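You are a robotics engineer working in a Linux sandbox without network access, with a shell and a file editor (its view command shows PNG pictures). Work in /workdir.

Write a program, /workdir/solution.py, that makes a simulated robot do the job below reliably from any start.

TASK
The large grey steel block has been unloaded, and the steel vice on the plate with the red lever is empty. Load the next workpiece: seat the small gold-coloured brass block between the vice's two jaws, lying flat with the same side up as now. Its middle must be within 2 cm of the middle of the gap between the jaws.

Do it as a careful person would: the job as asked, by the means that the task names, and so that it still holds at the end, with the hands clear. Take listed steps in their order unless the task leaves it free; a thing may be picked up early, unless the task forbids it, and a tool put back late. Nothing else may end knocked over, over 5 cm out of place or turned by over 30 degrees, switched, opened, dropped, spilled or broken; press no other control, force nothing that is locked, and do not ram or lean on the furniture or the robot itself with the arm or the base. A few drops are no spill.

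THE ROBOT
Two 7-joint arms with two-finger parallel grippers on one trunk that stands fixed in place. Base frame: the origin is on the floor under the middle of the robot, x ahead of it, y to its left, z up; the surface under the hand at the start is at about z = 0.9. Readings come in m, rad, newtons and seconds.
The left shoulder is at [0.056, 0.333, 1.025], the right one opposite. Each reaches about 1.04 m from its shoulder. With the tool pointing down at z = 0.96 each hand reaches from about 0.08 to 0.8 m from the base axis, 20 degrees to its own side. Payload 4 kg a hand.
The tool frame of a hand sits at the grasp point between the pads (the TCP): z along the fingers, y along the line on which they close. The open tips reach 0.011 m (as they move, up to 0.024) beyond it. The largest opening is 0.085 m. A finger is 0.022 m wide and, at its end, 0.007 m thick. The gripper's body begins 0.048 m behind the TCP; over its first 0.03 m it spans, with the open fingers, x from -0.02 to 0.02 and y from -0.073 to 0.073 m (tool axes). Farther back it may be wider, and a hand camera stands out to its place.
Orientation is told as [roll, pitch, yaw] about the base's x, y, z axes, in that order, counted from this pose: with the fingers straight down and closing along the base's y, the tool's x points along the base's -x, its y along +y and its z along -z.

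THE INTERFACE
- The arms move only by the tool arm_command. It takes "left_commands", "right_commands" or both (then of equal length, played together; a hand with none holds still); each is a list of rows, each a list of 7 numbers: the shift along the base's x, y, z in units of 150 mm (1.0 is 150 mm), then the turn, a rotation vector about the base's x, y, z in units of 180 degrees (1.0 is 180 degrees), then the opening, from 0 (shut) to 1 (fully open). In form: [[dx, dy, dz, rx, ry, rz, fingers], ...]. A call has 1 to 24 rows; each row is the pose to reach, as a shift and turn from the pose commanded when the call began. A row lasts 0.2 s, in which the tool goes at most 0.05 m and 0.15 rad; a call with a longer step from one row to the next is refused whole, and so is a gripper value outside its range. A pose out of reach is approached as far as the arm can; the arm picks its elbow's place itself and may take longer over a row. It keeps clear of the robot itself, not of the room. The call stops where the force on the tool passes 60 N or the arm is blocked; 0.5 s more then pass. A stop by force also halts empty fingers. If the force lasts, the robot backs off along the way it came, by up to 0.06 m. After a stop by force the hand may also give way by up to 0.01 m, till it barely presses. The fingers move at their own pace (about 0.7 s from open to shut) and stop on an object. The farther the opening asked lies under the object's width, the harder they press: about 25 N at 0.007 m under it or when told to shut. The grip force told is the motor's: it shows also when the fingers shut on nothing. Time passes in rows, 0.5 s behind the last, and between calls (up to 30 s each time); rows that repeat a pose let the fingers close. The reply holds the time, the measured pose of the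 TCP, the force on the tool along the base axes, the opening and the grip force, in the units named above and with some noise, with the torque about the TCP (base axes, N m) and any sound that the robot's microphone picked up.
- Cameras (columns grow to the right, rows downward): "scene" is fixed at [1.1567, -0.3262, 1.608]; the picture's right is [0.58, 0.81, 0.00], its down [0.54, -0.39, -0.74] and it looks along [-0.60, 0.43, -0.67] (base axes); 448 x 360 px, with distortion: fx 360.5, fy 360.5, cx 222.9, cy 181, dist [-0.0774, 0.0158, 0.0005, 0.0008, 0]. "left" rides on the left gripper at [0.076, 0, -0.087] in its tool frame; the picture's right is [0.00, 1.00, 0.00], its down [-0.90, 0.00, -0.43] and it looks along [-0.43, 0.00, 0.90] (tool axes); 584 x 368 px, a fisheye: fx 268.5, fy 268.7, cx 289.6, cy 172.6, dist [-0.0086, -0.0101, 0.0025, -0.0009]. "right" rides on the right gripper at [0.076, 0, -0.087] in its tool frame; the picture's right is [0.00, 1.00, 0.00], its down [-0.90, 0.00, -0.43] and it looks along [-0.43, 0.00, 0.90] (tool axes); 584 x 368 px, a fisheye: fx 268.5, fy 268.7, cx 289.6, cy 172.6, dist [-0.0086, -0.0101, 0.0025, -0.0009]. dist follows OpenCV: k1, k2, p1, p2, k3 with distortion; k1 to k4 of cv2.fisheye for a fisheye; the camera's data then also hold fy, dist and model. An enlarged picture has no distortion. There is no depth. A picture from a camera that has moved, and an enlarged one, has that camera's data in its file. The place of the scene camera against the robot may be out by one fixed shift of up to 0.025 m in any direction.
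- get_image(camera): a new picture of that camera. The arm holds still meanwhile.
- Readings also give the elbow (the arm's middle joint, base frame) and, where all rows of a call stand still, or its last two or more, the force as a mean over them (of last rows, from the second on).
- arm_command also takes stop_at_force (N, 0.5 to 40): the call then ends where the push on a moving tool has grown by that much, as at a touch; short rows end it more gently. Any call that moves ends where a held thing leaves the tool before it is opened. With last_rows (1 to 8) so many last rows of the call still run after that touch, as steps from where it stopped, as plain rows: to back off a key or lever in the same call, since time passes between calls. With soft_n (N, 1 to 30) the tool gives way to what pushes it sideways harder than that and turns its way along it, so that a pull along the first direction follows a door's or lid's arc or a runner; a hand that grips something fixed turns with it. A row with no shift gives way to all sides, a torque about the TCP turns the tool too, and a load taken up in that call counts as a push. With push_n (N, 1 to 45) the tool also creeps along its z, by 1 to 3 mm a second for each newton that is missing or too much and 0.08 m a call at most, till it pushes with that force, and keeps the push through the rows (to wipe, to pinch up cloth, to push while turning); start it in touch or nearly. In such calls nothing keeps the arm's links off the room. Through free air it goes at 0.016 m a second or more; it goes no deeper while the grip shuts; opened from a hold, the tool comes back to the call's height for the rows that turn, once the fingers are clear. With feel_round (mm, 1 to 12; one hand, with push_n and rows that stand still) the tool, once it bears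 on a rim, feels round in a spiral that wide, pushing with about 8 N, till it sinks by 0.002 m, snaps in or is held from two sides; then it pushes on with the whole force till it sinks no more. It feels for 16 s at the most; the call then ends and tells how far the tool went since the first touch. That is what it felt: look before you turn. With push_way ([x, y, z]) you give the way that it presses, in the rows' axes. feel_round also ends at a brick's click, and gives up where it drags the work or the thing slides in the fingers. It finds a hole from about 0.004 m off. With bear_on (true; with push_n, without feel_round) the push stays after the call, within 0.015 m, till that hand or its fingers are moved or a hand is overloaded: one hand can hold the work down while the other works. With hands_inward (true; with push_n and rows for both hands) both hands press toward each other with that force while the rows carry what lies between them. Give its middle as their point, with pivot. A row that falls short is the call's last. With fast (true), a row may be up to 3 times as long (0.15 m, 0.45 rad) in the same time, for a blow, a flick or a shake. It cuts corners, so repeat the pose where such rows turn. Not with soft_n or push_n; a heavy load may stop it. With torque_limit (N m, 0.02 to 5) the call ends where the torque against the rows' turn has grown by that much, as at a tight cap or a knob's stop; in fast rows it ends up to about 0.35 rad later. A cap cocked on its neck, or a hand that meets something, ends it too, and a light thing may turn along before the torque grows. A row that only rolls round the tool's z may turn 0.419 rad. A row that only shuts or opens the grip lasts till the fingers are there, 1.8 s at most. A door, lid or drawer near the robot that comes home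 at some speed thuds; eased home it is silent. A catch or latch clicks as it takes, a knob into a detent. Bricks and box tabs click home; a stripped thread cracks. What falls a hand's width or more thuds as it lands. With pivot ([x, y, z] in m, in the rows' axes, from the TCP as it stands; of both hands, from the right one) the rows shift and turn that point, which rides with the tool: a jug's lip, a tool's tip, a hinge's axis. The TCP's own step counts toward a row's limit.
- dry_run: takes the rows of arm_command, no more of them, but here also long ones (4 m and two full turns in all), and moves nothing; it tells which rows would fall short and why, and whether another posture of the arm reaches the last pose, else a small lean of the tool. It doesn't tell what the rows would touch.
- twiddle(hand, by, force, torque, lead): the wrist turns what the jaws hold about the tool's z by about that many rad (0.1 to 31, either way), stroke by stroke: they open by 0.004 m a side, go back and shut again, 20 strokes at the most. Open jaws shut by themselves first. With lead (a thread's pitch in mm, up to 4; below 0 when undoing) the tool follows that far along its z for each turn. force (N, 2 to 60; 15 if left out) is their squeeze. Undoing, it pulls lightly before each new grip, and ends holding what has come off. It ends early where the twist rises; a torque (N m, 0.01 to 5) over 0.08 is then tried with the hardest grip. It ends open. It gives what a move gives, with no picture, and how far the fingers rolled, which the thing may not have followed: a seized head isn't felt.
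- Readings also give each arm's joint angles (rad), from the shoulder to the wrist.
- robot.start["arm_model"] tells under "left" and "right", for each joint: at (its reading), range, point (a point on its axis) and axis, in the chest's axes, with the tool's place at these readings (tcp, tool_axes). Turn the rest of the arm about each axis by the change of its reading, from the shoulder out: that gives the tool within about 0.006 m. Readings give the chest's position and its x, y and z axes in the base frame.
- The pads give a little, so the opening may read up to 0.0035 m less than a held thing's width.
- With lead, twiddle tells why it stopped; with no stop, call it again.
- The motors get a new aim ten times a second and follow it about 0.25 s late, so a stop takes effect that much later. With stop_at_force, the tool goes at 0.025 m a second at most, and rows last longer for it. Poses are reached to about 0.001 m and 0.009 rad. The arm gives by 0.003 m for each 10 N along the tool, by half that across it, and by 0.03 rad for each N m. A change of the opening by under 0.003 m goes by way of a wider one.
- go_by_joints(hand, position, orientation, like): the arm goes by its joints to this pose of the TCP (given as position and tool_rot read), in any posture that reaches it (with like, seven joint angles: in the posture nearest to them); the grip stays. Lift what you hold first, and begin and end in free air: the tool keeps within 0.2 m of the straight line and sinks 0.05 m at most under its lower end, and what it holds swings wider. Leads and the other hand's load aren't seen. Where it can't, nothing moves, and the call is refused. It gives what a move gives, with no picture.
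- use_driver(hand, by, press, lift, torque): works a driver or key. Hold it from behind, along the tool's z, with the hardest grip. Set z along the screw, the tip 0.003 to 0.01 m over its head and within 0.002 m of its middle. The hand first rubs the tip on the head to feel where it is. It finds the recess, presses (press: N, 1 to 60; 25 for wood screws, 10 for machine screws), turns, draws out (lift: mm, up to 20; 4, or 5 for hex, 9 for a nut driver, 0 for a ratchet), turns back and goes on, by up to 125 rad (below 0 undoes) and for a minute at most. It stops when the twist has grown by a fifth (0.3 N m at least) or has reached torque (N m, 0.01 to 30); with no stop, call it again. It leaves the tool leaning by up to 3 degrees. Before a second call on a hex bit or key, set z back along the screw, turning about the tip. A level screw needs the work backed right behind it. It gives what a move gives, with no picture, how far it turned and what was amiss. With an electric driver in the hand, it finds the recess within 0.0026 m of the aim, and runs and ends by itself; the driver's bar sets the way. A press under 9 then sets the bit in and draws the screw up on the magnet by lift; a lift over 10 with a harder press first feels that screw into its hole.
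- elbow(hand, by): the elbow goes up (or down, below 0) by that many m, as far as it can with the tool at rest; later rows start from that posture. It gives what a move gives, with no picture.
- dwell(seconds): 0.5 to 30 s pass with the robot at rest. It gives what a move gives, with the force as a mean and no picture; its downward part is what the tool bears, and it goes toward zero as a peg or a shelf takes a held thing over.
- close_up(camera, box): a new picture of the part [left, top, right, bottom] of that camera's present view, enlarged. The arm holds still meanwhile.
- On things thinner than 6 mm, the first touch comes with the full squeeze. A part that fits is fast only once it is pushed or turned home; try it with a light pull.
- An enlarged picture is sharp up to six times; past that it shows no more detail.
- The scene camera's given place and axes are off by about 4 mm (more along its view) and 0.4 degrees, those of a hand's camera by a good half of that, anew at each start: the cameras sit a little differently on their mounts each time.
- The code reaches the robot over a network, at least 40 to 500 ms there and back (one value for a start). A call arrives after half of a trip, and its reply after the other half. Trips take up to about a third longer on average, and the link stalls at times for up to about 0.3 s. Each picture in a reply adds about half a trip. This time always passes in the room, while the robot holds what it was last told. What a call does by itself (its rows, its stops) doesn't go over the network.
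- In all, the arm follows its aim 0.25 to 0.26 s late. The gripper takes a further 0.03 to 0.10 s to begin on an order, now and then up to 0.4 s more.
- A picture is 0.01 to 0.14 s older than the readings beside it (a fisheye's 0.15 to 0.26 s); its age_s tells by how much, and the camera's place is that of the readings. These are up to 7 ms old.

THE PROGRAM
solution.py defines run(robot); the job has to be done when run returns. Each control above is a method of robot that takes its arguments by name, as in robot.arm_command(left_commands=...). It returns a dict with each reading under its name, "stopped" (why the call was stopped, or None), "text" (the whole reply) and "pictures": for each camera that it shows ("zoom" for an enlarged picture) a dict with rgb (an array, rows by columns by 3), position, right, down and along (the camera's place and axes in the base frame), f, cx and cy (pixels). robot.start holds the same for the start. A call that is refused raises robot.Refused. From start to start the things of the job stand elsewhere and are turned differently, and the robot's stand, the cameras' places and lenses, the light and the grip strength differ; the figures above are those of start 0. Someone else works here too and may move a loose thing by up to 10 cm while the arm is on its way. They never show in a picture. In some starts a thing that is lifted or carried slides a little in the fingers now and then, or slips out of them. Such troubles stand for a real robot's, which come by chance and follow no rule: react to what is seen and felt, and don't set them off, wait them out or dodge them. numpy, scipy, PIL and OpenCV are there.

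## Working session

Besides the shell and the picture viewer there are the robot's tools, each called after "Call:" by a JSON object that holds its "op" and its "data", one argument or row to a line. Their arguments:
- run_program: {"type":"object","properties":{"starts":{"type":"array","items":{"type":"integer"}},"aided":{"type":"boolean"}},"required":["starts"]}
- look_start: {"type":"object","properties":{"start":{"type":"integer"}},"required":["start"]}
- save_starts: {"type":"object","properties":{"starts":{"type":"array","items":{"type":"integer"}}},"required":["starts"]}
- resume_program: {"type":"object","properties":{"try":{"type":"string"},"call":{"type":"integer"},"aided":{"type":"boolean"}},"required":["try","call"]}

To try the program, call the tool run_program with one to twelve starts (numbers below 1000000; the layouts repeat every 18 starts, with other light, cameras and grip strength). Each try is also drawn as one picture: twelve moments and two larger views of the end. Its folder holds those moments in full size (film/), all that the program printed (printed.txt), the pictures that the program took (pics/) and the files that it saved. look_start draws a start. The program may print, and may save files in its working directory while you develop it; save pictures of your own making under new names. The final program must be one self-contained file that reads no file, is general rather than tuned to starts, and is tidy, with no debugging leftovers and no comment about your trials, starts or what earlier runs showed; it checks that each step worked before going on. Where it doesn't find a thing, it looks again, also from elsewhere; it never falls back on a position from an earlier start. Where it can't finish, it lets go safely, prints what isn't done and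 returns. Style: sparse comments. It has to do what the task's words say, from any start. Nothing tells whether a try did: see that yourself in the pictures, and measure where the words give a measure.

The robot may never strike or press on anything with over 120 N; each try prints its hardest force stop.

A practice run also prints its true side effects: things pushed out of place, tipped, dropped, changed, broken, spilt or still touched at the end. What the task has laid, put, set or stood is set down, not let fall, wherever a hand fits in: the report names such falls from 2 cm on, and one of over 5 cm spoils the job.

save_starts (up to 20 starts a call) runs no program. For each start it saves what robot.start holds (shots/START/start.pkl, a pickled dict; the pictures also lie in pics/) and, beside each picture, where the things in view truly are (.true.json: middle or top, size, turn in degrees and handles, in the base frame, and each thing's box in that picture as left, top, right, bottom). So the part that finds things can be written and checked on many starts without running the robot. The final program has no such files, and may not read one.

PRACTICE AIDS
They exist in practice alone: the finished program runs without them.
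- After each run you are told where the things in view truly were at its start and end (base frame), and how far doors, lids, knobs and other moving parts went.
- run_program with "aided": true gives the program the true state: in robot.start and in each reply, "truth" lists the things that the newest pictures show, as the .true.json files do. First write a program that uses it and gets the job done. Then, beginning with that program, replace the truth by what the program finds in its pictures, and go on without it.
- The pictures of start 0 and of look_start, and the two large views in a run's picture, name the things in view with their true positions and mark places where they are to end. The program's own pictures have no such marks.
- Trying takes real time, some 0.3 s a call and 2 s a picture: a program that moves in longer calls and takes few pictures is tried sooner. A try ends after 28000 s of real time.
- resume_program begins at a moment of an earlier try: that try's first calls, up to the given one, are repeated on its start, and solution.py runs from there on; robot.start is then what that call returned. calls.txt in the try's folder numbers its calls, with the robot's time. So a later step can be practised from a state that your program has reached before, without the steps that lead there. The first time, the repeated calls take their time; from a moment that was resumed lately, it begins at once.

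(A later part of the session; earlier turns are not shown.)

```bash
cd /workdir/dev; wc -l final.py; cat final.py | sed -n 1,330p
```

```text
959 final.py
"""Seats the brass block on the ledges of the vice's two jaws.

A pose of the hand is [x, y, z, azimuth, tilt]: the fingers close level, and lean from straight down
toward the azimuth. A place of a thing is [x, y, z, yaw, pitch, roll].
"""
import itertools
from collections import namedtuple

import cv2
import numpy as np
from scipy.optimize import minimize
from scipy.spatial.transform import Rotation

UP = np.array([0.0, 0.0, 1.0])
BENCH = 0.9
LEDGE = BENCH + 0.112
BRASS = np.array([0.060, 0.050, 0.030])
STEEL = np.array([0.178, 0.065, 0.166])

HOME = np.array([0.36, 0.1, 1.22, 0.0, 0.15])
OPEN = 0.085
SPARE = 0.024
HOVER = 0.06
CARRY = 0.018
GLIDE = 0.0065
NOSE_UP = np.radians(1.5)
FLAT, ON_SIDE, ON_END = np.radians([[0, 0], [0, 90], [90, 0]])
SAME_FACE = 0.2
SKEW = np.radians(1.8)  # Turned this little, a block that fits between the teeth bears on both ledges.

CELL = 0.003
GRID = np.pad(np.moveaxis(np.mgrid[0.1:1.25:CELL, -0.7:0.7:CELL], 0, -1), ((0, 0), (0, 0), (0, 1)))

Fit = namedtuple('Fit', 'score place')
Box = namedtuple('Box', 'x y yaw length width top')
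Plan = namedtuple('Plan', 'cost pick put width')
NOTHING = Fit(0.0, None)


class Unfinished(Exception):
    pass


# Geometry

def mm(*values):
    return np.array(values) / 1000


def wrap(angle):
    return (angle + np.pi) % (2 * np.pi) - np.pi


def heading(angle):
    angle = np.asarray(angle, float)
    return np.stack([np.cos(angle), np.sin(angle), np.zeros_like(angle)], -1)


def frame(places):
    return Rotation.from_euler('ZYX', np.asarray(places)[..., 3:]).as_matrix()


def placed(points, place):
    return place[:3] + points @ frame(place).T


def tool_axes(azimuth, tilt):
    ahead, tilt = heading(azimuth), np.asarray(tilt, float)[..., None]
    z = np.sin(tilt) * ahead - np.cos(tilt) * UP
    x = np.cos(tilt) * ahead + np.sin(tilt) * UP
    return np.stack([x, np.cross(z, x), z], -1)


def lowest_grip(tilt):
    return 0.021 * np.cos(tilt) + 0.011 * np.abs(np.sin(tilt)) + 0.003


def raised(pose, by):
    return pose + [0, 0, by, 0, 0]


def line(start, end, turn=(0.0, 1.0), count=12):
    share = np.linspace(0, 1, count)[:, None]
    turned = np.clip((share - turn[0]) / (turn[1] - turn[0]), 0, 1)
    return start + (end - start) * np.hstack([share] * 3 + [turned] * 2)


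def ramp(value, good, bad):
    return np.maximum(0.0, (value - good) / (bad - good)) ** 2


def every_yaw(point, count, span=2 * np.pi, stance=FLAT):
    return np.array([[*point, yaw, *stance] for yaw in np.linspace(0, span, count, endpoint=False)])


def extent(stance):
    """Length, width and height of the brass block at that pitch and roll."""
    return np.abs(frame([0, 0, 0, 0, *stance]).round()) @ BRASS


def grip_floor(block):
    """A tall block is gripped higher up, so that it hangs steady."""
    return BENCH + max(0.0, extent(block[4:])[2] / 2 - 0.02)


def best_of(fits):
    return max(fits, key=lambda fit: fit.score, default=NOTHING)


def first_place(fits, least_score):
    return next((fit.place for fit in fits if fit.score > least_score), None)


# Shapes of the things

class Shape:
    """Points along a thing's edges, with the normals of the two faces that meet there."""

    def __init__(self, edges, spacing, brightness=1.0, yellowness=1.0):
        self.weights = np.float32([brightness, yellowness] * 2)
        rows = []
        for start, end, *faces in np.array(edges, float):
            length = np.linalg.norm(end - start)
            count = max(2, round(length / spacing))
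            rows += [[start + (end - start) * (k + 0.5) / count, (end - start) / length, *faces] for k in range(count)]
        rows = np.array(rows)
        self.points, self.tangents, self.faces = rows[:, 0], rows[:, 1], rows[:, 2:]


def box_edges(size, centre=(0, 0, 0), top_only=False):
    edges = []
    for along, first, second in np.eye(3)[[[0, 1, 2], [1, 0, 2], [2, 0, 1]]]:
        for one, two in itertools.product((first, -first), (second, -second)):
            middle = centre + (one + two) * size / 2
            if two[2] > 0 or not top_only:
                edges.append([middle - along * size / 2, middle + along * size / 2, one, two])
    return edges


def gap_edges():
    """The ledges, the far jaw's face and the slot in the bed, as seen over the near jaw."""
    half = [(mm(28.4, 0, 0), mm(28.4, 62.5, 0)), (mm(-28.4, 24, 0), mm(-28.4, 55, 0)),
            (mm(28.4, 24, -27), mm(28.4, 60, -27)), (mm(-10, 21.5, -27), mm(25, 21.5, -27)),
            (mm(28.4, 62.5, -1), mm(28.4, 62.5, -26)), (mm(28.4, 62.5, -2), mm(28.4, 62.5, -25))]
    return [[start * side, end * side, UP, UP] for start, end in half for side in ([1, 1, 1], [1, -1, 1])]


def gripper_outline(gap):
    half = gap / 2
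    sections = [(0.012, (half, half + 0.008), 0.016), (0.013, (half, half + 0.024), -0.028),
                (0.02, (0.012, half / 2 + 0.054), -0.06), (0.02, (half / 2 + 0.054,), -0.085)]
    finger = np.array([[side * x, y, z] for x, ys, z in sections for y in ys for side in (1, -1)])
    body = np.array(list(itertools.product((0.012, -0.03), (0.03, -0.03), (-0.048, -0.085))))
    return [finger, finger * [1, -1, 1], body]


# The vice's frame has its origin midway between the ledges, with x across the gap.
LEVER = mm(-41, -170, -88)
VICE_HULL = [(mm(0, 0, 3), 0.10, 0.125), (mm(0, 0, -20), 0.18, 0.125),
             (mm(13, 20, -82), 0.18, 0.21), (mm(-20, -140, -55), 0.08, 0.14)]
VICE_EDGES = Shape(box_edges(mm(15, 125, 27), mm(35.9, 0, -13.5)) + box_edges(mm(15, 125, 27), mm(-35.9, 0, -13.5))
                   + box_edges(mm(140, 125, 50), mm(0, 0, -52)) + box_edges(mm(174, 206, 20), mm(13, 20, -92))
                   + box_edges(mm(57, 43, 0), mm(0, 0, -27), top_only=True), 0.014)
GAP_EDGES = Shape(gap_edges(), 0.004)
STEEL_EDGES = Shape(box_edges(STEEL), 0.02)
BRASS_EDGES = Shape(box_edges(BRASS), 0.006)
BRASS_RIM = Shape(box_edges(mm(60, 49.5, 30), top_only=True), 0.004, brightness=0.0, yellowness=1.5)
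BRASS_CORE = np.mgrid[-0.4:0.4:5j, -0.4:0.4:5j, -0.4:0.4:4j].reshape(3, 10, 10).T * BRASS
BRASS_TOP = np.mgrid[-0.46:0.46:110j, -0.45:0.45:90j, 0.5:0.5:1j][..., 0].T * BRASS


# Seeing

def blurred(image, sigma):
    return cv2.GaussianBlur(image, (0, 0), sigma)


class View:
    def __init__(self, picture, shift=0.0):
        self.picture = picture
        self.origin = np.array(picture['position'], float) + shift
        self.axes = np.array([picture[key] for key in ('right', 'down', 'along')], float)
        rgb = picture['rgb'].astype(np.float32)
        lit = rgb[(rgb.min(2) > 25) & (rgb.max(2) < 240)]
        self.rgb = rgb / np.median(lit / lit.mean(1, keepdims=True), axis=0)
        self.glare = cv2.blur(rgb[..., 1], (3, 3)) > max(215, rgb[..., 1].max() - 10)
        self.clear = np.pad(np.ones(np.subtract(rgb.shape[:2], 4), np.float32), 2)
        if picture.get('model') == 'fisheye':
            rows, columns = np.indices(self.clear.shape)
            self.clear[np.hypot(columns - picture['cx'], rows - picture['cy']) > 1.02 * picture['f']] = 0
        self.slopes = {}

    def project(self, points):
        picture = self.picture
        x, y, z = np.moveaxis((points - self.origin) @ self.axes.T, -1, 0)
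        k = picture.get('dist')
        if picture.get('model') == 'fisheye':
            radius = np.hypot(x, y) + 1e-9
            angle = np.minimum(np.arctan2(radius, z), 1.5)
            scale = angle * np.polyval([*k[::-1], 1], angle ** 2) / radius
        else:
            scale = 1 / np.maximum(z, 1e-3)
            if k is not None:
                scale = scale * np.polyval([k[4], k[1], k[0], 1], np.minimum((x ** 2 + y ** 2) * scale ** 2, 1))
        return np.stack([picture['cx'] + picture['f'] * scale * x,
                         picture['cy'] + picture.get('fy', picture['f']) * scale * y], -1).astype(np.float32)

    def sample(self, image, points):
        return cv2.remap(image.astype(np.float32), self.project(points), None, cv2.INTER_LINEAR)

    def hide(self, points):
        cv2.fillConvexPoly(self.clear, cv2.convexHull(self.project(points).astype(np.int32)), 0)

    def slope(self, blur):
        """Gradients of brightness and of yellowness, as a share of the brightness round about."""
        if blur not in self.slopes:
            grey = self.rgb.mean(2)
            image = blurred(np.dstack([grey, self.rgb[..., 0] - self.rgb[..., 2]]), blur)
            scale = blur / 8 / (blurred(grey, 4 + 2 * blur) + 30)
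            self.slopes[blur] = np.dstack([cv2.Sobel(image, -1, 1, 0), cv2.Sobel(image, -1, 0, 1)]) * scale[..., None]
        return self.slopes[blur]

    def match(self, shape, places, blur):
        """How well the shape's visible edges lie on the picture's, from 0 to 1, for each place."""
        axes = frame(places).transpose(0, 2, 1)
        points = shape.points @ axes + places[:, None, :3]
        pixels = self.project(points)
        way = self.project(points + 0.001 * shape.tangents @ axes) - pixels
        x, y = np.split(way / (np.linalg.norm(way, axis=-1, keepdims=True) + 1e-9), 2, -1)
        dx, dy = np.split(cv2.remap(self.slope(blur), pixels, None, cv2.INTER_CUBIC) * shape.weights, 2, -1)
        edge = np.maximum(0, np.linalg.norm(dx * y - dy * x, axis=-1) - np.linalg.norm(dx * x + dy * y, axis=-1))
        eye = np.einsum('mij,mj->mi', axes, self.origin - places[:, :3])
        facing = np.einsum('mj,nfj->mnf', eye, shape.faces) - np.einsum('nj,nfj->nf', shape.points, shape.faces)
        seen = (facing.max(-1) > 0) * cv2.remap(self.clear, pixels, None, cv2.INTER_LINEAR)
        return (seen * edge / (edge + 0.06)).sum(1) / np.maximum(seen.sum(1), 0.4 * len(shape.points))

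    def shortlist(self, shape, places, blur, count):
        scores = [self.match(shape, part, blur) for part in np.array_split(places, len(places) // 2000 + 1)]
        return places[np.argsort(-np.concatenate(scores))[:count]]

    def fit(self, shape, places, spread, coarse):
        """Searches round the given places and polishes on ever sharper pictures; coarse is the first blur, in m."""
        places, free = np.atleast_2d(places), np.diag(spread)[np.nonzero(spread)]
        free[:, :3] = free[:, :3] @ frame(places[0] * [1, 1, 1, 1, 0, 0]).T
        pixels = coarse * self.picture['f'] / np.linalg.norm(places[:, :3].mean(0) - self.origin)
        blurs = sorted({max(1.0, round(2 * share * pixels) / 2) for share in (1, 0.4, 0.13)}, reverse=True)
        scatter = np.random.default_rng(0).normal(size=(2000 // len(places), len(free))) @ free
        tries = np.vstack([places, *(places[:, None] + scatter)])
        steps = 0.02 * np.vstack([np.zeros(len(free)), np.eye(len(free)), -np.eye(len(free))])

        def loss(move, place, blur):
            scores = -100 * self.match(shape, place + (move + steps) @ free, blur)
            return scores[0], np.subtract(*np.split(scores[1:], 2)) / 0.04

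        def polish(place, blur):
            result = minimize(loss, steps[0], args=(place, blur), method='L-BFGS-B', jac=True,
                              bounds=[(-2, 2)] * len(free), options={'maxfun': 40})
            return Fit(-result.fun / 100, place + result.x @ free)

        fits = []
        for blur in blurs:
            starts = [fit.place for fit in fits] + list(self.shortlist(shape, tries, blur, 2))
            fits = [polish(place, blur) for place in starts]
        return best_of(fits)

    def patches(self, mask, height):
        """Middles and areas of a mask's patches, taken to lie at that height."""
        plan = (self.sample(mask * self.clear, GRID + height * UP) > 0.5).astype(np.uint8)
        _, _, stats, middles = cv2.connectedComponentsWithStats(cv2.dilate(plan, np.ones((3, 3))))
        return [(GRID[0, 0] + [row * CELL, column * CELL, height], area * CELL ** 2)
                for (column, row), area in zip(middles[1:], stats[1:, cv2.CC_STAT_AREA])]

    def gold(self):
        red, green, blue = cv2.split(blurred(self.rgb, 0.8))
        return (red - blue > 0.17 * red + 6) & (green - blue > 0.55 * (red - blue)) & (green < 1.08 * red)

    def red(self):
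        red, green, blue = cv2.split(self.rgb)
        return (red > 1.6 * np.maximum(green, blue) + 12) & (green - blue < 0.25 * (red - blue))

    def marks(self, block):
        """The fine scratches and stains on the block's upper face, with the shading taken out."""
        grey = np.log(self.sample(blurred(self.picture['rgb'].mean(2), 1.0), placed(BRASS_TOP, block)) + 10)
        return blurred(grey, 0.7) - blurred(grey, 2.0)


def likeness(marks, others):
    """Correlates the marks of two faces, either way round, trusting least where one shows a shadow's edge."""
    scores = []
    for turned in (others, others[::-1, ::-1]):
        weight = (blurred(marks ** 2 + turned ** 2, 5.0) + 2e-5) ** -1.5
        scores.append(cv2.matchTemplate(marks * weight, (turned * weight)[2:-2, 2:-2], cv2.TM_CCOEFF_NORMED).max())
    return max(scores)


def fit_brass(view, shape, places, spread, coarse):
    fit = view.fit(shape, places, spread, coarse)
    core = placed(BRASS_CORE, fit.place)
    golden = view.sample((view.gold() | view.glare) * view.clear, core).sum()
    return Fit(fit.score * golden / max(view.sample(view.clear, core).sum(), 30), fit.place)


def find_brass(view, stances=(FLAT, ON_SIDE, ON_END)):
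    fits = []
    for stance in stances:
        height = extent(stance)[2]
        for middle, area in view.patches(view.gold(), BENCH + 0.8 * height):
            if 0.0006 < area < 0.012:
                places = every_yaw(middle - 0.3 * height * UP, 12, np.pi, stance)
                fits.append(fit_brass(view, BRASS_EDGES, places, [0.008, 0.008, 0.002, 0.12, 0, 0], 0.003))
    return best_of(fits)


def find_brass_on(view, vice):
    """Finds a block that lies anyhow on a jaw or in the gap."""
    patches = [(area, middle) for middle, area in view.patches(view.gold(), LEDGE + 0.02)
               if area > 0.001 and np.linalg.norm(middle - vice[:3]) < 0.08]
    if not patches:
        return NOTHING
    middle = max(patches, key=lambda patch: patch[0])[1]
    scatter = np.random.default_rng(0).normal(size=(40000, 6)) * [0.006, 0.006, 0.008, 0.3, 0.7, 0.3]
    places = view.shortlist(BRASS_EDGES, scatter + [*middle[:2], LEDGE + 0.008, vice[3], 0, 0], 10.0, 12)
    return best_of(fit_brass(view, BRASS_EDGES, place, [0.004] * 3 + [0.12] * 3, 0.003) for place in places)


def find_vice(view):
    fits = []
    for middle, area in view.patches(view.red(), LEDGE + LEVER[2]):
        if 0.0003 < area < 0.0028:
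            places = every_yaw(middle, 90)
```

```bash
cd /workdir/dev; sed -n 330,680p final.py
```

```text
            places = every_yaw(middle, 90)
            places[:, :3] -= frame(places) @ LEVER
            fits.append(view.fit(VICE_EDGES, places, [0.008, 0.008, 0.003, 0.04, 0, 0], 0.005))
    return best_of(fits)


def find_steel(view):
    spots = GRID[::5, ::5].reshape(-1, 3) + (BENCH + STEEL[2] / 2) * UP
    spots = spots[view.sample(view.clear, spots[:, None])[:, 0] > 0]
    places = every_yaw(np.zeros(3), 15, np.pi)[:, None] + np.pad(spots, ((0, 0), (0, 3)))
    return best_of(view.fit(STEEL_EDGES, part, [0.005, 0.005, 0.002, 0.08, 0, 0], 0.004)
                   for part in np.split(view.shortlist(STEEL_EDGES, places.reshape(-1, 6), 4.0, 32), 8))


def room_on_bench(views):
    """For each cell of the grid, how far it is to the nearest thing: the bare bench shows no edges."""
    taken = np.zeros(GRID.shape[:2], bool)
    for view in views:
        edges = np.linalg.norm(view.slope(1.0), axis=2) * cv2.erode(view.clear, np.ones((21, 21)))
        taken |= view.sample(edges, GRID + (BENCH + 0.01) * UP) > 0.07
    return CELL * cv2.distanceTransform((~taken).astype(np.uint8), cv2.DIST_L2, 5)


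# Moving

class Arm:
    def __init__(self, robot, side):
        self.robot, self.side = robot, side
        self.sign = 1 if side == 'left' else -1
        model = robot.start['arm_model'][side]
        shoulder, elbow, wrist = np.array(model['point'])[[1, 3, 5]]
        self.shoulder = shoulder + robot.start['chest position']
        self.upper, self.fore, self.hand = np.linalg.norm(
            [elbow - shoulder, wrist - elbow, model['tcp'] - wrist], axis=1)
        self.gap = OPEN
        self.read(robot.start)
        self.camera = View(robot.start['pictures'][side])
        self.camera.origin = (self.camera.origin - self.position) @ self.axes
        self.camera.axes = self.camera.axes @ self.axes
        self.camera_shift = np.zeros(3)

    def read(self, reply):
        side = self.side
        self.position = np.array(reply[side + '_position'])
        self.axes = Rotation.from_euler('xyz', reply[side + '_tool_rot']).as_matrix() * [-1, 1, -1]
        self.elbow = np.array(reply[side + '_elbow'])
        self.joints = reply[side + '_joint angles']
        self.force = np.array(reply[side + '_contact_force'])
        self.width = reply[side + '_grip_width']
        azimuth = self.unwound(self.position, np.arctan2(self.axes[0, 1], -self.axes[1, 1]))
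        self.pose = np.array([*self.position, azimuth, np.arctan2(self.axes[2, 0], -self.axes[2, 2])])
        return reply['stopped'] is None

    def bearing(self, point):
        away = np.asarray(point)[..., :2] - self.shoulder[:2]
        return np.arctan2(away[..., 1], away[..., 0])

    def unwound(self, point, azimuth):
        return self.bearing(point) + wrap(azimuth - self.bearing(point))

    def command(self, rows, **options):
        rows = [[*map(float, row), self.gap / OPEN] for row in rows]
        return self.read(self.robot.arm_command(**{self.side + '_commands': rows}, **options))

    def follow(self, path, step=0.035, **options):
        path = np.vstack([self.pose, path])
        moves = np.diff(path, axis=0)
        effort = np.maximum(np.linalg.norm(moves[:, :3], axis=1), 0.3 * np.linalg.norm(moves[:, 3:], axis=1))
        along = np.concatenate([[0], np.cumsum(effort + 1e-9)])
        calls = int(np.ceil(along[-1] / (18 * step)))
        count = int(np.ceil(along[-1] / calls / step))
        pace = np.cumsum([1] if count == 1 else [0.3, 0.7] + [1] * (count - 2) + [0.7, 0.3])
        for call in range(calls):
            marks = (call + pace / pace[-1]) * along[-1] / calls
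            poses = np.column_stack([np.interp(marks, along, column) for column in path.T])
            turns = Rotation.from_matrix(tool_axes(poses[:, 3], poses[:, 4]) @ self.axes.T).as_rotvec()
            rows = list(np.hstack([(poses[:, :3] - self.position) / 0.15, turns / np.pi]))
            if not self.command(rows + rows[-1:] * 2, **options) or not self.near(poses[-1]):
                return False
        return True

    def near(self, pose):
        return np.linalg.norm(self.position - pose[:3]) < 0.015 and np.abs(self.pose - pose)[3:].max() < 0.06

    def rise(self, by):
        heights = np.linspace(0, by, int(by / 0.03) + 2)[1:]
        return self.command([[0, 0, height / 0.15, 0, 0, 0] for height in heights])

    def go_home(self):
        """Goes up, and then by the joints into the posture with the elbow high and the wrist untwisted."""
        self.rise(max(0.0, HOME[2] - self.position[2]))
        like = [float(-self.sign * self.bearing(HOME)), 0.4, 0.0, 1.3, 0.0, 1.0, 0.0]
        angles = Rotation.from_matrix(tool_axes(*HOME[3:]) * [-1, 1, -1]).as_euler('xyz')
        return self.position[2] > HOME[2] - 0.06 and self.read(self.robot.go_by_joints(
            hand=self.side, position=HOME[:3].tolist(), orientation=angles.tolist(), like=like))

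    def twisted(self):
        return abs(self.joints[4]) > 1.4 and abs(self.joints[6]) > 1.8

    def park(self):
        place = np.array([0.28, 0.54 * self.sign, 1.24])
        azimuth = self.pose[3] + self.bearing(place) - self.bearing(self.position)
        return self.follow([raised(self.pose, max(0.0, 1.2 - self.pose[2])), [*place, azimuth, 0.0]])

    def lift_elbow(self, outward=0.9):
        """Lifts an elbow that has swung too far, either way, round the line from shoulder to wrist."""
        reach = self.position - self.hand * self.axes[:, 2] - self.shoulder
        side = np.cross(UP, reach)
        swivel = np.arctan2(*np.array([self.sign * side, np.cross(reach, side) / np.linalg.norm(reach)])
                            @ (self.elbow - self.shoulder))
        if not -0.9 < swivel < outward:
            self.read(self.robot.elbow(hand=self.side, by=0.1))

    def grip(self, gap):
        self.gap = min(OPEN, gap)
        self.command([np.zeros(6)])

    def holding(self):
        return self.gap == 0 and self.width > 0.02

    def look(self):
        view = View(self.robot.get_image(camera=self.side)['pictures'][self.side], self.axes @ self.camera_shift)
        for points in gripper_outline(self.width):
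            view.hide(self.position + points @ self.axes.T)
        return view

    def zoom(self, points, margin):
        pixels = self.camera.project((points - self.position) @ self.axes)
        size = self.camera.clear.shape[::-1]
        half = min(np.ptp(pixels, axis=0).max() / 2 + margin, min(size) / 2)
        middle = np.clip((pixels.min(0) + pixels.max(0)) / 2, half, np.subtract(size, half))
        box = [int(value) for value in (*(middle - half), *(middle + half))]
        return View(self.robot.close_up(camera=self.side, box=box)['pictures']['zoom'], self.axes @ self.camera_shift)


class Planner:
    """Weighs poses by the room that a row of balls along the arm has, and by how awkward they are."""

    def __init__(self, arm):
        self.arm = arm
        self.boxes = [Box(0, 0, 0, 0.1, 0.1, 2.0), Box(0.15, -0.48 * arm.sign, 0, 0.45, 0.36, 2.0)]
        self.room = np.ones(GRID.shape[:2])
        self.vice = self.tilt = None
        self.failed_grasps = []

    def set_vice(self, place):
        self.vice = place
        tilts = np.radians(np.arange(54, 70, 1.0))
        costs = [self.cost([self.at_vice(0, lift, tilt) for lift in (0, 0.02)], near_vice=True).max()
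                 + 0.02 * np.degrees(tilt) for tilt in tilts]
        self.tilt = tilts[np.argmin(costs)]

    def grasp(self, point, azimuth, tilt, floor=BENCH):
        point = np.array([*point[:2], floor + lowest_grip(tilt)]) - 0.004 * np.sin(tilt) * heading(azimuth)
        return np.array([*point, self.arm.unwound(point, azimuth), tilt])

    def at_vice(self, across, lift, tilt=None):
        return self.grasp(placed(np.array([across, 0, 0]), self.vice), self.vice[3] + SKEW, tilt or self.tilt, LEDGE + lift)

    def gate(self):
        return self.at_vice(-0.16, BENCH + CARRY - LEDGE)

    def balls(self, poses, gap):
        arm, half = self.arm, gap / 2
        hand = np.array([
            [0, half + 0.004, 0.003, 0.012], [0, -half - 0.004, 0.003, 0.012],
            [0, half + 0.012, -0.03, 0.016], [0, -half - 0.012, -0.03, 0.016],
            [0, half / 2 + 0.033, -0.063, 0.021], [0, -half / 2 - 0.033, -0.063, 0.021],
            [0, 0, -0.075, 0.028], [0, 0, -0.115, 0.042], [-0.034, 0, -0.103, 0.027], [0.08, 0, -0.105, 0.035],
            [0.055, 0.025, -0.165, 0.032], [0.055, -0.025, -0.165, 0.032],
            [0, 0, -0.16, 0.048], [0, 0, -0.21, 0.05], [0, 0, -0.26, 0.055]])
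        axes = tool_axes(poses[:, 3], poses[:, 4])
        wrist = poses[:, :3] - arm.hand * axes[:, :, 2]
        reach = np.linalg.norm(wrist - arm.shoulder, axis=1, keepdims=True)
        out = (wrist - arm.shoulder) / reach
        over = UP - out * out[:, 2:]
        over /= np.linalg.norm(over, axis=1, keepdims=True)
        along = np.clip((arm.upper ** 2 - arm.fore ** 2 + reach ** 2) / (2 * reach), 0, arm.upper)
        elbow = arm.shoulder + along * out + np.sqrt(arm.upper ** 2 - along ** 2) * over
        share = np.linspace(0, 1, 7)[:, None]
        centres = np.concatenate([
            poses[:, None, :3] + np.einsum('nij,kj->nki', axes, hand[:, :3]),
            wrist[:, None] + share * (elbow - wrist)[:, None],
            arm.shoulder + (0.3 + 0.7 * share) * (elbow - arm.shoulder)[:, None]], 1)
        radii = np.concatenate([hand[:, 3], [0.072] * 7, [0.082] * 7])
        bend = np.arccos(np.clip(np.sum((wrist - elbow) * axes[:, :, 2], 1) / arm.fore, -1, 1))
        return centres, radii, reach[:, 0], bend, np.abs(poses[:, 3] - arm.bearing(wrist))

    def cost(self, poses, gap=OPEN, loaded=False, near_vice=False):
        poses = np.atleast_2d(poses)
        centres, radii, reach, bend, swing = self.balls(poses, gap)
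        if loaded:
            centres = np.concatenate([centres, poses[:, None, :3] + 0.015 * UP], 1)
            radii = np.append(radii, 0.04)
        boxes = list(self.boxes)
        if self.vice is not None and not near_vice:
            for middle, length, width in VICE_HULL:
                x, y, top = placed(middle, self.vice)
                boxes.append(Box(x, y, self.vice[3], length, width, top))
        room = np.ones(len(poses))
        for box in boxes:
            away = centres - [box.x, box.y, box.top]
            out = np.stack([np.abs(away @ heading(box.yaw)) - box.length / 2,
                            np.abs(away @ heading(box.yaw + np.pi / 2)) - box.width / 2, away[..., 2]], -1)
            room = np.minimum(room, (np.linalg.norm(np.maximum(out, 0), axis=-1) - radii).min(1))
        cells = np.clip(((centres - GRID[0, 0]) / CELL)[..., :2].astype(int), 0, np.subtract(self.room.shape, 1))
        low = np.sqrt(np.maximum(0, radii ** 2 - np.maximum(0, centres[..., 2] - BENCH - 0.045) ** 2))
        beside = np.where(low > 0, self.room[cells[..., 0], cells[..., 1]] - low, 1.0).min(1)
        return (ramp(room, 0.045, 0.008) + 0.6 * np.minimum(1.5, ramp(beside, 0.025, 0.0))
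                + ramp(reach, 0.68, 0.722) + ramp(reach, 0.38, 0.29) + ramp(bend, 1.7, 2.0)
                + ramp(swing, 1.7, 2.7) + ramp(swing * np.sin(poses[:, 4]), 0.2, 1.3))

    def route(self, start, end, gap=OPEN, loaded=False):
        best = (np.inf, None)
        lifts = (0.0, 0.02, 0.045) if loaded else (0.0, 0.04, 0.08, 0.12, 0.16, 0.2)
        for lift, turn in itertools.product(lifts, ((0, 1), (0.4, 1), (0, 0.6))):
            height = min(start[2], end[2]) + lift
            first, last = (raised(pose, max(0.0, height - pose[2])) for pose in (start, end))
            path = np.vstack([line(start, first, count=4), line(first, last, turn, 21), line(last, end, count=4)])
            costs = self.cost(path, gap, loaded)
            cost = costs.max() + 0.2 * costs.mean() + (4 if loaded else 0.5) * lift + 0.02 * (turn != (0, 1))
            if cost < best[0]:
                best = (cost, path)
        return best

    def lookouts(self, point):
        poses = [[*(point - 0.15 * tool_axes(azimuth, tilt)[:, 2]), azimuth, tilt]
                 for azimuth in self.arm.bearing(point) + np.array([0, -0.5, 0.5]) for tilt in (0.75, 0.35)]
        costs = self.cost(poses)
        return [np.array(poses[k]) for k in np.argsort(costs, kind='stable')[:3] if costs[k] < 1]

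    def grasp_cost(self, grasps, width):
        grasps = np.atleast_2d(grasps)
        failures = sum((np.abs(grasps - failed) < [0.012, 0.012, 1, 0.15, 0.1]).all(1) for failed in self.failed_grasps)
        return 0.5 * failures + np.maximum(*(self.cost(raised(grasps, lift), width + SPARE) for lift in (0, HOVER)))

    def loading(self, block):
        """The leaning grasp that reaches the vice."""
        grasps = np.array([self.grasp(block, block[3] + turn, self.tilt) for turn in (0, np.pi)])
        costs = self.grasp_cost(grasps, BRASS[1]) + np.minimum(1.5, ramp(self.balls(grasps, OPEN)[4], 0.6, 1.1))
        pick = grasps[np.argmin(costs)]
        way = self.cost(line(raised(pick, CARRY), self.gate()), BRASS[1], loaded=True).max()
        return Plan(max(costs.min(), way), pick, None, BRASS[1])

    def rolling(self, block):
        """The quarter turn on the spot that brings the block's own top side further up."""
        plans, size, top = [], extent(block[4:]), frame(block)[:, 2]
        for quarter, (first, last) in itertools.product(range(4), np.radians([[62, -28], [-28, 62]])):
            azimuth, width = block[3] + quarter * np.pi / 2, size[1 - quarter % 2]
            rising = np.sign(last - first) * heading(azimuth)
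            if top @ rising > 0.5 or top[2] < -0.5:
                middle = block[:3] + (lowest_grip(last) - size[quarter % 2] / 2) * rising
                pick, put = (self.grasp(middle + 0.004 * np.sin(tilt) * heading(azimuth), azimuth, tilt, floor)
                             for tilt, floor in ((first, grip_floor(block)), (last, BENCH)))
                plans.append(Plan(self.grasp_cost([pick, put], width).max(), pick, put, width))
        return min(plans, key=lambda plan: plan.cost)

    def staging_spots(self, block, yaws):
        for across, aside, yaw in itertools.product(np.arange(0.17, 0.36, 0.03), np.arange(-0.16, 0.09, 0.04), yaws):
            point = placed(np.array([-across, aside * self.arm.sign, 0]), self.vice)
            yield np.array([*point[:2], block[2], self.vice[3] + yaw * self.arm.sign, *block[4:]])

    def plan(self, block):
        """Loads or rights the block where it lies, or else moves it to a spot where that can be done."""
        upright = frame(block)[2, 2] > 0.5
        step = self.loading if upright else self.rolling
        direct = step(block)
        if direct.cost < 0.7:
            return direct
        yaws = np.add.outer([0, np.pi], [-0.25, 0, 0.25, 0.5]).ravel() if upright else np.arange(12) * np.pi / 6
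        spots = [(step(spot).cost, spot) for spot in self.staging_spots(block, yaws)]
        floor, options = grip_floor(block), []
        for quarter, lean in itertools.product(range(4), np.radians(np.arange(-24, 49, 12))):
            width, turn = extent(block[4:])[1 - quarter % 2], quarter * np.pi / 2
            pick = self.grasp(block, block[3] + turn, lean, floor)
            first = self.grasp_cost(pick, width)[0]
            puts = [self.grasp(spot, spot[3] + turn, lean, floor) for _, spot in spots]
            for (later, _), put, second in zip(spots, puts, self.grasp_cost(puts, width)):
                total = first + second + later + 0.03 * abs(put[3] - pick[3]) + 0.1 * abs(lean - 0.4)
                options.append((total, Plan(max(first, second, later), pick, put, width)))
        plans = [(direct.cost - 0.25, direct)]
        for total, plan in sorted(options, key=lambda option: option[0])[:40]:
            way = self.route(raised(plan.pick, CARRY), raised(plan.put, CARRY), plan.width, loaded=True)[0]
            plans.append((total + max(0.0, way - plan.cost), plan._replace(cost=max(plan.cost, way))))
        return min(plans, key=lambda option: option[0])[1]


# The job

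class Job:
    def __init__(self, robot):
        self.robot = robot
        self.arm = Arm(robot, 'left')
        self.planner = Planner(self.arm)
        self.offset = self.level = None
        self.top = UP
        self.marks = self.top_marks = None
        self.least_likeness = SAME_FACE

    def do(self):
        block = self.survey()
        self.measure_vice()
        for _ in range(30):
            if block is None:
                block = self.search()
            if self.seated(block):
                return self.leave_vice()
            block = self.reseat(block) if block[2] > BENCH + 0.06 else self.fetch(block)
        raise Unfinished('it did not stay seated in any attempt')

    def travel(self, pose, gap=OPEN):
        """Takes the empty hand to a pose; through a tight place it creeps, and stops at a touch."""
        arm = self.arm
        self.leave_vice()
        arm.gap = min(OPEN, gap)
        for blocked in (False, True):
            if blocked or arm.twisted():
                arm.go_home()
            cost, path = self.planner.route(arm.pose, pose, gap)
            if arm.follow(path, **({'stop_at_force': 10} if cost > 0.9 else {})):
                arm.lift_elbow()
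                return True
        return False

    def over_vice(self):
        if self.planner.vice is None:
            return False
        across, aside, _ = (self.arm.position - self.planner.vice[:3]) @ frame(self.planner.vice)
        return across > -0.14 and abs(aside) < 0.06 and LEDGE < self.arm.position[2] < LEDGE + 0.075

    def leave_vice(self):
        if self.over_vice():
            self.arm.follow([raised(self.arm.pose, 0.02), self.planner.at_vice(-0.17, 0.06)])

    def scene(self):
        return View(self.robot.get_image(camera='scene')['pictures']['scene'])

    def overviews(self):
        """Looks over the bench from high up: the middle from near to far, then the sides."""
        for x, y, azimuth, tilt in (HOME[[0, 1, 3, 4]], (0.5, 0.04, 0, 0.3), (0.63, 0.04, 0, 0.85),
                                    (0.6, 0.25, 0.4, 0.7), (0.55, -0.12, -0.7, 0.7)):
            self.travel(np.array([x, y, HOME[2], azimuth, tilt]))
            yield self.arm.look()

    def survey(self):
        arm, planner = self.arm, self.planner
        if not (Arm(self.robot, 'right').park() and arm.go_home()):
            raise Unfinished('the arms did not get to their first poses')
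        overviews = self.overviews()
        views = list(itertools.islice(overviews, 3))
        scene = self.scene()
```

```bash
cd /workdir/dev; sed -n 680,1100p final.py; cat wrap.py
```

```text
        scene = self.scene()
        more_for_steel, more_for_vice = itertools.tee(overviews)

        steel = first_place(map(find_steel, itertools.chain(views, more_for_steel)), 0.47)
        if steel is not None:
            planner.boxes.append(Box(*steel[[0, 1, 3]], *STEEL[:2], BENCH + STEEL[2]))

        vice = first_place(map(find_vice, itertools.chain(views[::-1], [scene], more_for_vice)), 0.33)
        if vice is None:
            raise Unfinished('the vice with the red lever was not found')
        planner.set_vice(vice)

        block = first_place((best_of(find_brass(view, [FLAT]) for view in group) for group in (views, [scene])), 0.42)
        if block is not None:
            for view in views:
                view.hide(placed(1.3 * BRASS_EDGES.points, block))
        planner.room = room_on_bench(views)
        return block

    def measure_vice(self):
        """Measures the gap with the hand turned as it will be for loading, so that the camera's errors cancel."""
        arm, planner = self.arm, self.planner
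        for across, lift in ((-0.10, 0.06), (-0.07, 0.08), (-0.13, 0.09)):
            if self.travel(planner.at_vice(across, lift)) and self.sight_gap([0.009, 0.009, 0.005, 0.03, 0, 0], 0.003):
                break
        else:
            raise Unfinished('the empty gap between the jaws was not seen')
        for across, lift in ((-0.01, 0.016), (-0.04, 0.028)):
            if arm.follow([planner.at_vice(across, lift)], step=0.02) and self.sight_gap([0.002] * 3 + [0.01, 0, 0], 0.001):
                return
        raise Unfinished('the gap between the jaws could not be measured')

    def sight_gap(self, spread, coarse):
        arm, vice = self.arm, self.planner.vice
        fit = arm.zoom(placed(GAP_EDGES.points, vice), 25).fit(GAP_EDGES, vice, spread, coarse)
        if fit.score < 0.55 or abs(fit.place[2] - LEDGE) > 0.015:
            return False
        # The known height of the ledges tells how far the camera sits off along its view.
        along = arm.axes @ arm.camera.axes[2]
        shift = along * (LEDGE - fit.place[2]) / along[2]
        arm.camera_shift += shift @ arm.axes
        self.planner.vice = fit.place + [*shift, 0, 0, 0]
        return True

    def oriented(self, fit):
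        """The place of a fit, turned so that the block's own top side faces the way it is thought to."""
        if fit.score < 0.42:
            return None
        place = fit.place.copy()
        if frame(place)[:, 2] @ self.top < 0:
            place[5 if frame(place)[2, 2] > 0.5 else 3] += np.pi
        self.top = frame(place)[:, 2]
        return place

    def spot(self):
        return self.oriented(find_brass(self.arm.look()))

    def spot_near(self, point):
        """Looks from where the hand is, then from other sides: a lamp's glare can hide the block."""
        block = self.spot()
        for pose in self.planner.lookouts(point):
            if block is None and self.travel(pose):
                block = self.spot()
        return block

    def search(self):
        vice = self.planner.vice
        if self.offset is not None and self.travel(self.planner.at_vice(-0.07, 0.05)):
            block = self.inspect_vice(vice + [0, 0, BRASS[2] / 2, SKEW, 0, 0])
            if block is not None:
                return block
        for view in self.overviews():
            for fit in map(find_brass, (view, self.scene())):
                if fit.score > 0.42:
                    return self.oriented(fit)
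        raise Unfinished('the brass block was not found on the bench')

    def fetch(self, block):
        """Picks the block off the bench and takes it on. Returns its place afterwards, if that was seen."""
        arm, planner = self.arm, self.planner
        cost, pick, put, width = planner.plan(block)
        if cost > 3:
            raise Unfinished('there is no room for the hand at the brass block')
        if not self.travel(raised(pick, HOVER), width + SPARE):
            planner.failed_grasps.append(pick)
            return block
        seen = self.spot_near(block[:3])
        if seen is None:
            return None
        turn = wrap(2 * (seen[3] - block[3])) / 2
        if np.linalg.norm(seen[:2] - block[:2]) > 0.012 or abs(turn) > 0.12 or np.any(seen[4:] != block[4:]):
            return seen
        pick = pick + [*(seen - block)[:2], 0, turn, 0]
        hovering = np.linalg.norm(arm.position - pick[:3] - HOVER * UP) < 0.025
        if not ((hovering or self.travel(raised(pick, HOVER), width + SPARE)) and self.take(pick, width)):
            planner.failed_grasps.append(pick)
        elif put is None:
            return self.load(seen)
        else:
            top = self.top @ arm.axes
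            if arm.follow([raised(pick, CARRY)], step=0.015):
                arm.follow(planner.route(arm.pose, raised(put, CARRY), width, loaded=True)[1], step=0.025)
            self.top = arm.axes @ top
        return self.put_down()

    def take(self, pick, width):
        arm = self.arm
        if not arm.follow([raised(pick, 0.04), pick], step=0.005, stop_at_force=6):
            return False
        arm.grip(0)
        return -0.005 < arm.width - width < 0.008

    def let_go(self):
        """Sets a held block on the bench under the hand, opens the fingers and lifts them clear."""
        arm = self.arm
        if arm.holding():
            self.leave_vice()
        if arm.holding() and not self.over_vice():
            drop = arm.position[2] - self.planner.grasp(arm.position, *arm.pose[3:])[2]
            if drop > 0.045:
                arm.follow([raised(arm.pose, 0.04 - drop)], step=0.025)
                drop = 0.04
            arm.follow([raised(arm.pose, -drop - 0.008)], step=0.002, stop_at_force=5)
        arm.grip(arm.width + SPARE if arm.holding() else OPEN)
        if arm.position[2] < LEDGE:
            arm.rise(HOVER)

    def put_down(self):
        self.let_go()
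        if self.over_vice():
            return self.inspect_vice(self.held())
        return self.spot_near(np.array([*self.arm.position[:2], BENCH + BRASS[2] / 2]))

    def held(self):
        arm = self.arm
        return np.array([*(arm.position + arm.axes @ self.offset), arm.pose[3], self.level - arm.pose[4], 0])

    def hold(self, block):
        self.offset = (block[:3] - self.arm.position) @ self.arm.axes
        self.level = self.arm.pose[4] + block[4]

    def sight_hold(self):
        """Measures how the block sits in the fingers; false if it is gone or has slid too far to be seated."""
        arm, planner = self.arm, self.planner
        if not arm.holding():
            return False
        view = arm.zoom(placed(BRASS_RIM.points, self.held()), 30)
        fit = fit_brass(view, BRASS_RIM, self.held(), [0.005, 0.002, 0.012, 0.008, 0.12, 0], 0.002)
        if fit.score < 0.5:
            return False
        self.hold(fit.place)
        self.marks = view.marks(fit.place)
        slid = np.linalg.norm(self.seating(0, 0)[:3] - planner.at_vice(0, 0)[:3])
        return slid < 0.013 and abs(self.level - planner.tilt) < 0.17

    def seating(self, across, lift, nose_up=0.0):
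        """The pose that brings the held block to that place over the ledges."""
        vice = self.planner.vice
        middle = placed(np.array([across, 0, lift + BRASS[2] / 2]), vice)
        azimuth, tilt = self.arm.unwound(middle, vice[3] + SKEW), self.level + nose_up
        return np.array([*(middle - tool_axes(azimuth, tilt) @ self.offset), azimuth, tilt])

    def off_seat(self, block):
        vice = self.planner.vice
        return (block[:3] - vice[:3]) @ frame(vice) - BRASS[2] / 2 * UP

    def seated(self, block):
        across, aside, lift = self.off_seat(block)
        return np.hypot(across, aside) < 0.012 and abs(lift) < 0.003 and np.hypot(*block[4:]) < 0.045

    def same_side_up(self):
        """A block that fell may have rolled over: the marks on its upper face tell."""
        if self.top_marks is None:
            self.top_marks = self.marks
        score = likeness(self.top_marks, self.marks)
        same = score > self.least_likeness
        # The other face need only look more like the first one than this face does.
        self.least_likeness = SAME_FACE if same else score
        self.top = UP if same else -UP
        return same

    def load(self, block):
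        arm = self.arm
        self.hold(block)
        if (self.sight_hold() and self.same_side_up() and arm.follow([raised(arm.pose, CARRY)], step=0.015)
                and arm.follow([self.planner.gate(), self.seating(-0.16, 0.012, NOSE_UP)], step=0.025)):
            return self.seat()
        return self.put_down()

    def seat(self):
        arm = self.arm
        aims = [0.0005, 0.0015, -0.0005, 0.0025, -0.0015, 0.0005]
        for _ in range(12):
            if not self.sight_hold():
                break
            if abs(self.off_seat(self.held())[0]) > 0.004:
                self.glide()
            elif self.lower(aims[0]):
                _, _, lift = self.off_seat(self.held())
                if abs(self.held()[4]) < 0.035 and (abs(lift) < 0.0015 or len(aims) == 1):
                    arm.grip(arm.width + SPARE)
                    return self.inspect_vice(self.held())
                aims = aims[1:] or aims
                arm.follow([self.seating(aims[0], GLIDE, NOSE_UP)], step=0.005)
        return self.put_down()

    def glide(self):
        """Comes in just over the near jaw: at full reach the arm sags under the block, and the jaw then bears it."""
        arm = self.arm
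        across = self.off_seat(self.held())[0]
        arm.lift_elbow(outward=0.15)
        if not arm.follow([self.seating(across, 0.012, NOSE_UP), self.seating(max(across, -0.11), 0.009, NOSE_UP)], step=0.02):
            return
        way = [self.seating(max(across, -0.08), GLIDE, NOSE_UP), self.seating(0, GLIDE, NOSE_UP)]
        if not arm.follow(way, step=0.005, stop_at_force=7) and arm.holding():
            across = self.off_seat(self.held())[0]
            if abs(across) > 0.004:
                arm.follow([self.seating(across - 0.025, 0.015, NOSE_UP)], step=0.01)

    def lower(self, aim):
        """Centres the block just over the ledges and lowers it till it touches."""
        arm = self.arm
        for _ in range(5):
            goal = self.seating(aim, 0.002)
            goal[2] = min(goal[2], arm.position[2])
            across, error = self.off_seat(self.held())[0], np.abs(goal - arm.pose)
            centred = abs(across - aim) < 0.0004 and error[2] < 0.0015 and error[3:].max() < 0.008
            if centred or np.hypot(*arm.force[:2]) > 6:
                break
            if not arm.follow([goal], step=0.005):
                return False
        arm.follow([raised(arm.pose, -0.018)], step=0.0012, stop_at_force=6)
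        return self.sight_hold()

    def inspect_vice(self, guess):
        """Draws the open hand back and measures how the block lies there."""
        arm, planner = self.arm, self.planner
        arm.gap = max(arm.gap, BRASS[1] + SPARE)
        arm.follow([raised(arm.pose, 0.02)], step=0.015)
        views, fits = [], []
        for across, lift in ((-0.03, 0.04), (-0.07, 0.07)):
            arm.follow([planner.at_vice(across + min(0, self.off_seat(guess)[0]), lift)], step=0.02)
            views.append(arm.zoom(placed(BRASS_EDGES.points, guess), 50))
            fits.append(fit_brass(views[-1], BRASS_RIM, guess, [0.006, 0.003, 0.006, 0.03, 0.25, 0.02], 0.002))
            if fits[-1].score > 0.55 and self.seated(fits[-1].place):
                return fits[-1].place
        best = best_of(fits)
        if best.score < 0.6:
            best = best_of(find_brass_on(view, planner.vice) for view in views)
        return best.place if best.score > 0.5 else self.spot_near(planner.gate()[:3])

    def reseat(self, block):
        """Takes hold of a block that lies askew on the vice, and draws it out toward its higher end."""
        arm, planner = self.arm, self.planner
        along, sideways, _ = frame(block).T
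        slope = -np.clip(block[4], -0.8, 0.8) * along
        floor = LEDGE + max(self.off_seat(block)[2], -0.006)
        pick = planner.grasp(block[:3] + 0.018 * slope, np.arctan2(-sideways[0], sideways[1]), planner.tilt, floor)
        arm.gap = OPEN
        self.take(pick, BRASS[1])
        if not arm.holding():
            arm.grip(OPEN)
            return self.inspect_vice(block)
        self.hold(block)
        arm.follow([arm.pose + [*(0.05 * slope + 0.008 * UP), 0, 0]], step=0.005)
        return self.seat()


def run(robot):
    job = Job(robot)
    try:
        job.do()
        print('The brass block is seated between the jaws.')
    except (Unfinished, robot.Refused) as reason:
        print(f'Not done: the brass block is not seated in the vice ({reason}).')
        try:
            job.let_go()
            job.leave_vice()
        except robot.Refused:
            print('The hand could not be moved clear.')


# ---- development wrapper (never part of the final file) ----
import pickle, time, functools
np.set_printoptions(precision=4, suppress=True, linewidth=220)
LOG = open('log.txt', 'w'); REC = []; TR = {}; JOB = []; DEPTH = [0]
def log(*a): print('  ' * DEPTH[0] + ' '.join(str(x) for x in a), file=LOG, flush=True)
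class Spy:
    def __init__(self, robot):
        self.r = robot; self.start = robot.start; self.Refused = robot.Refused; self.n = 0
        for t in robot.start.get('truth', []): TR[t['name']] = t
    def __getattr__(self, name):
        def call(**k):
            self.n += 1
            r = getattr(self.r, name)(**k)
            for t in r.get('truth', []) or []: TR[t['name']] = t
            if name in ('get_image', 'close_up'):
                cam = 'zoom' if name == 'close_up' else k['camera']; a = JOB[0].arm
                REC.append((f'{self.n}_{cam}', r['pictures'][cam], dict(TR), [t['name'] for t in r.get('truth', [])],
                            dict(pose=a.pose.copy(), axes=a.axes.copy(), width=a.width, shift=a.axes @ a.camera_shift, where=list(STACK))))
                b = TR.get('brass blank')
                log(f'#{self.n} PIC', cam, *((b['centre'], b['yaw'], b['tilt']) if b else ()))
            else:
                s = 'right' if 'right_commands' in k else 'left'
                log(f'#{self.n} t={r["t"]}', name[:3], len(k.get(s + '_commands', [])), np.array(r[s + '_position']), np.array(r[s + '_tool_rot']), 'q', np.array(r[s + '_joint angles']), 'F', r[s + '_contact_force'], 'w', r[s + '_grip_width'], (r['stopped'] or '')[:90])
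                for l in r['text'].split('\n'):
                    if any(w in l for w in ('leant', 'short', 'heard', 'sound', 'thud')): log('TEXT', l); print('TEXT', self.n, l[:120])
                if r['stopped'] and 'as much as was asked' not in r['stopped']: print('STOP', self.n, STACK[-1:], r['stopped'][:90])
            return r
        return call
STACK = []
def traced(f, name):
    @functools.wraps(f)
    def g(*a, **k):
        log('>', name, *[x for x in a if isinstance(x, (np.ndarray, float, int)) and np.size(x) <= 6]); DEPTH[0] += 1; STACK.append(name)
        try: r = f(*a, **k)
        finally: DEPTH[0] -= 1; STACK.pop()
        extra = ''
        if name in ('sight_hold', 'lower', 'glide') and a[0].offset is not None: extra = f'off {a[0].off_seat(a[0].held()) * 1000} pitch {np.degrees(a[0].held()[4]):.2f} level {np.degrees(a[0].level):.1f}'
        if name == 'sight_gap': extra = f'{a[0].planner.vice} shift {a[0].arm.camera_shift} tilt {np.degrees(a[0].planner.tilt):.0f}'
        if name == 'inspect_vice' and r is not None: extra = f'off {a[0].off_seat(r) * 1000} ang {np.degrees(r[3:])}'; print('INSPECT', np.round(a[0].off_seat(r) * 1000, 2), np.degrees(r[3:]).round(1))
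        log('<', name, r, extra)
        return r
    return g
for _n, _f in list(vars(Job).items()):
    if _n in ('survey', 'measure_vice', 'sight_gap', 'spot', 'search', 'fetch', 'take', 'put_down', 'sight_hold', 'load', 'seat', 'glide', 'lower', 'inspect_vice', 'reseat', 'let_go', 'travel', 'oriented', 'same_side_up'):
        setattr(Job, _n, traced(_f, _n))
Planner.plan = traced(Planner.plan, 'plan')
def quiet(f, name):
    def g(*a, **k):
        r = f(*a, **k); log('=', name, round(r.score, 2), r.place); return r
    return g
_lk = likeness
def likeness(a, b):
    r = _lk(a, b); log('= likeness', r)
    if r < 0.99: print('LIKENESS %.2f' % r)
    return r
for _n in ('fit_brass', 'find_vice', 'find_steel', 'find_brass_on'): globals()[_n] = quiet(globals()[_n], _n)
_init = Job.__init__
def _new(self, robot): _init(self, robot); JOB.append(self)
Job.__init__ = _new
_run = run
def run(robot):
    try: _run(Spy(robot))
    finally:
        pickle.dump(REC, open('rec.pkl', 'wb'))
        if JOB: np.save('room.npy', JOB[0].planner.room.astype(np.float16))
```

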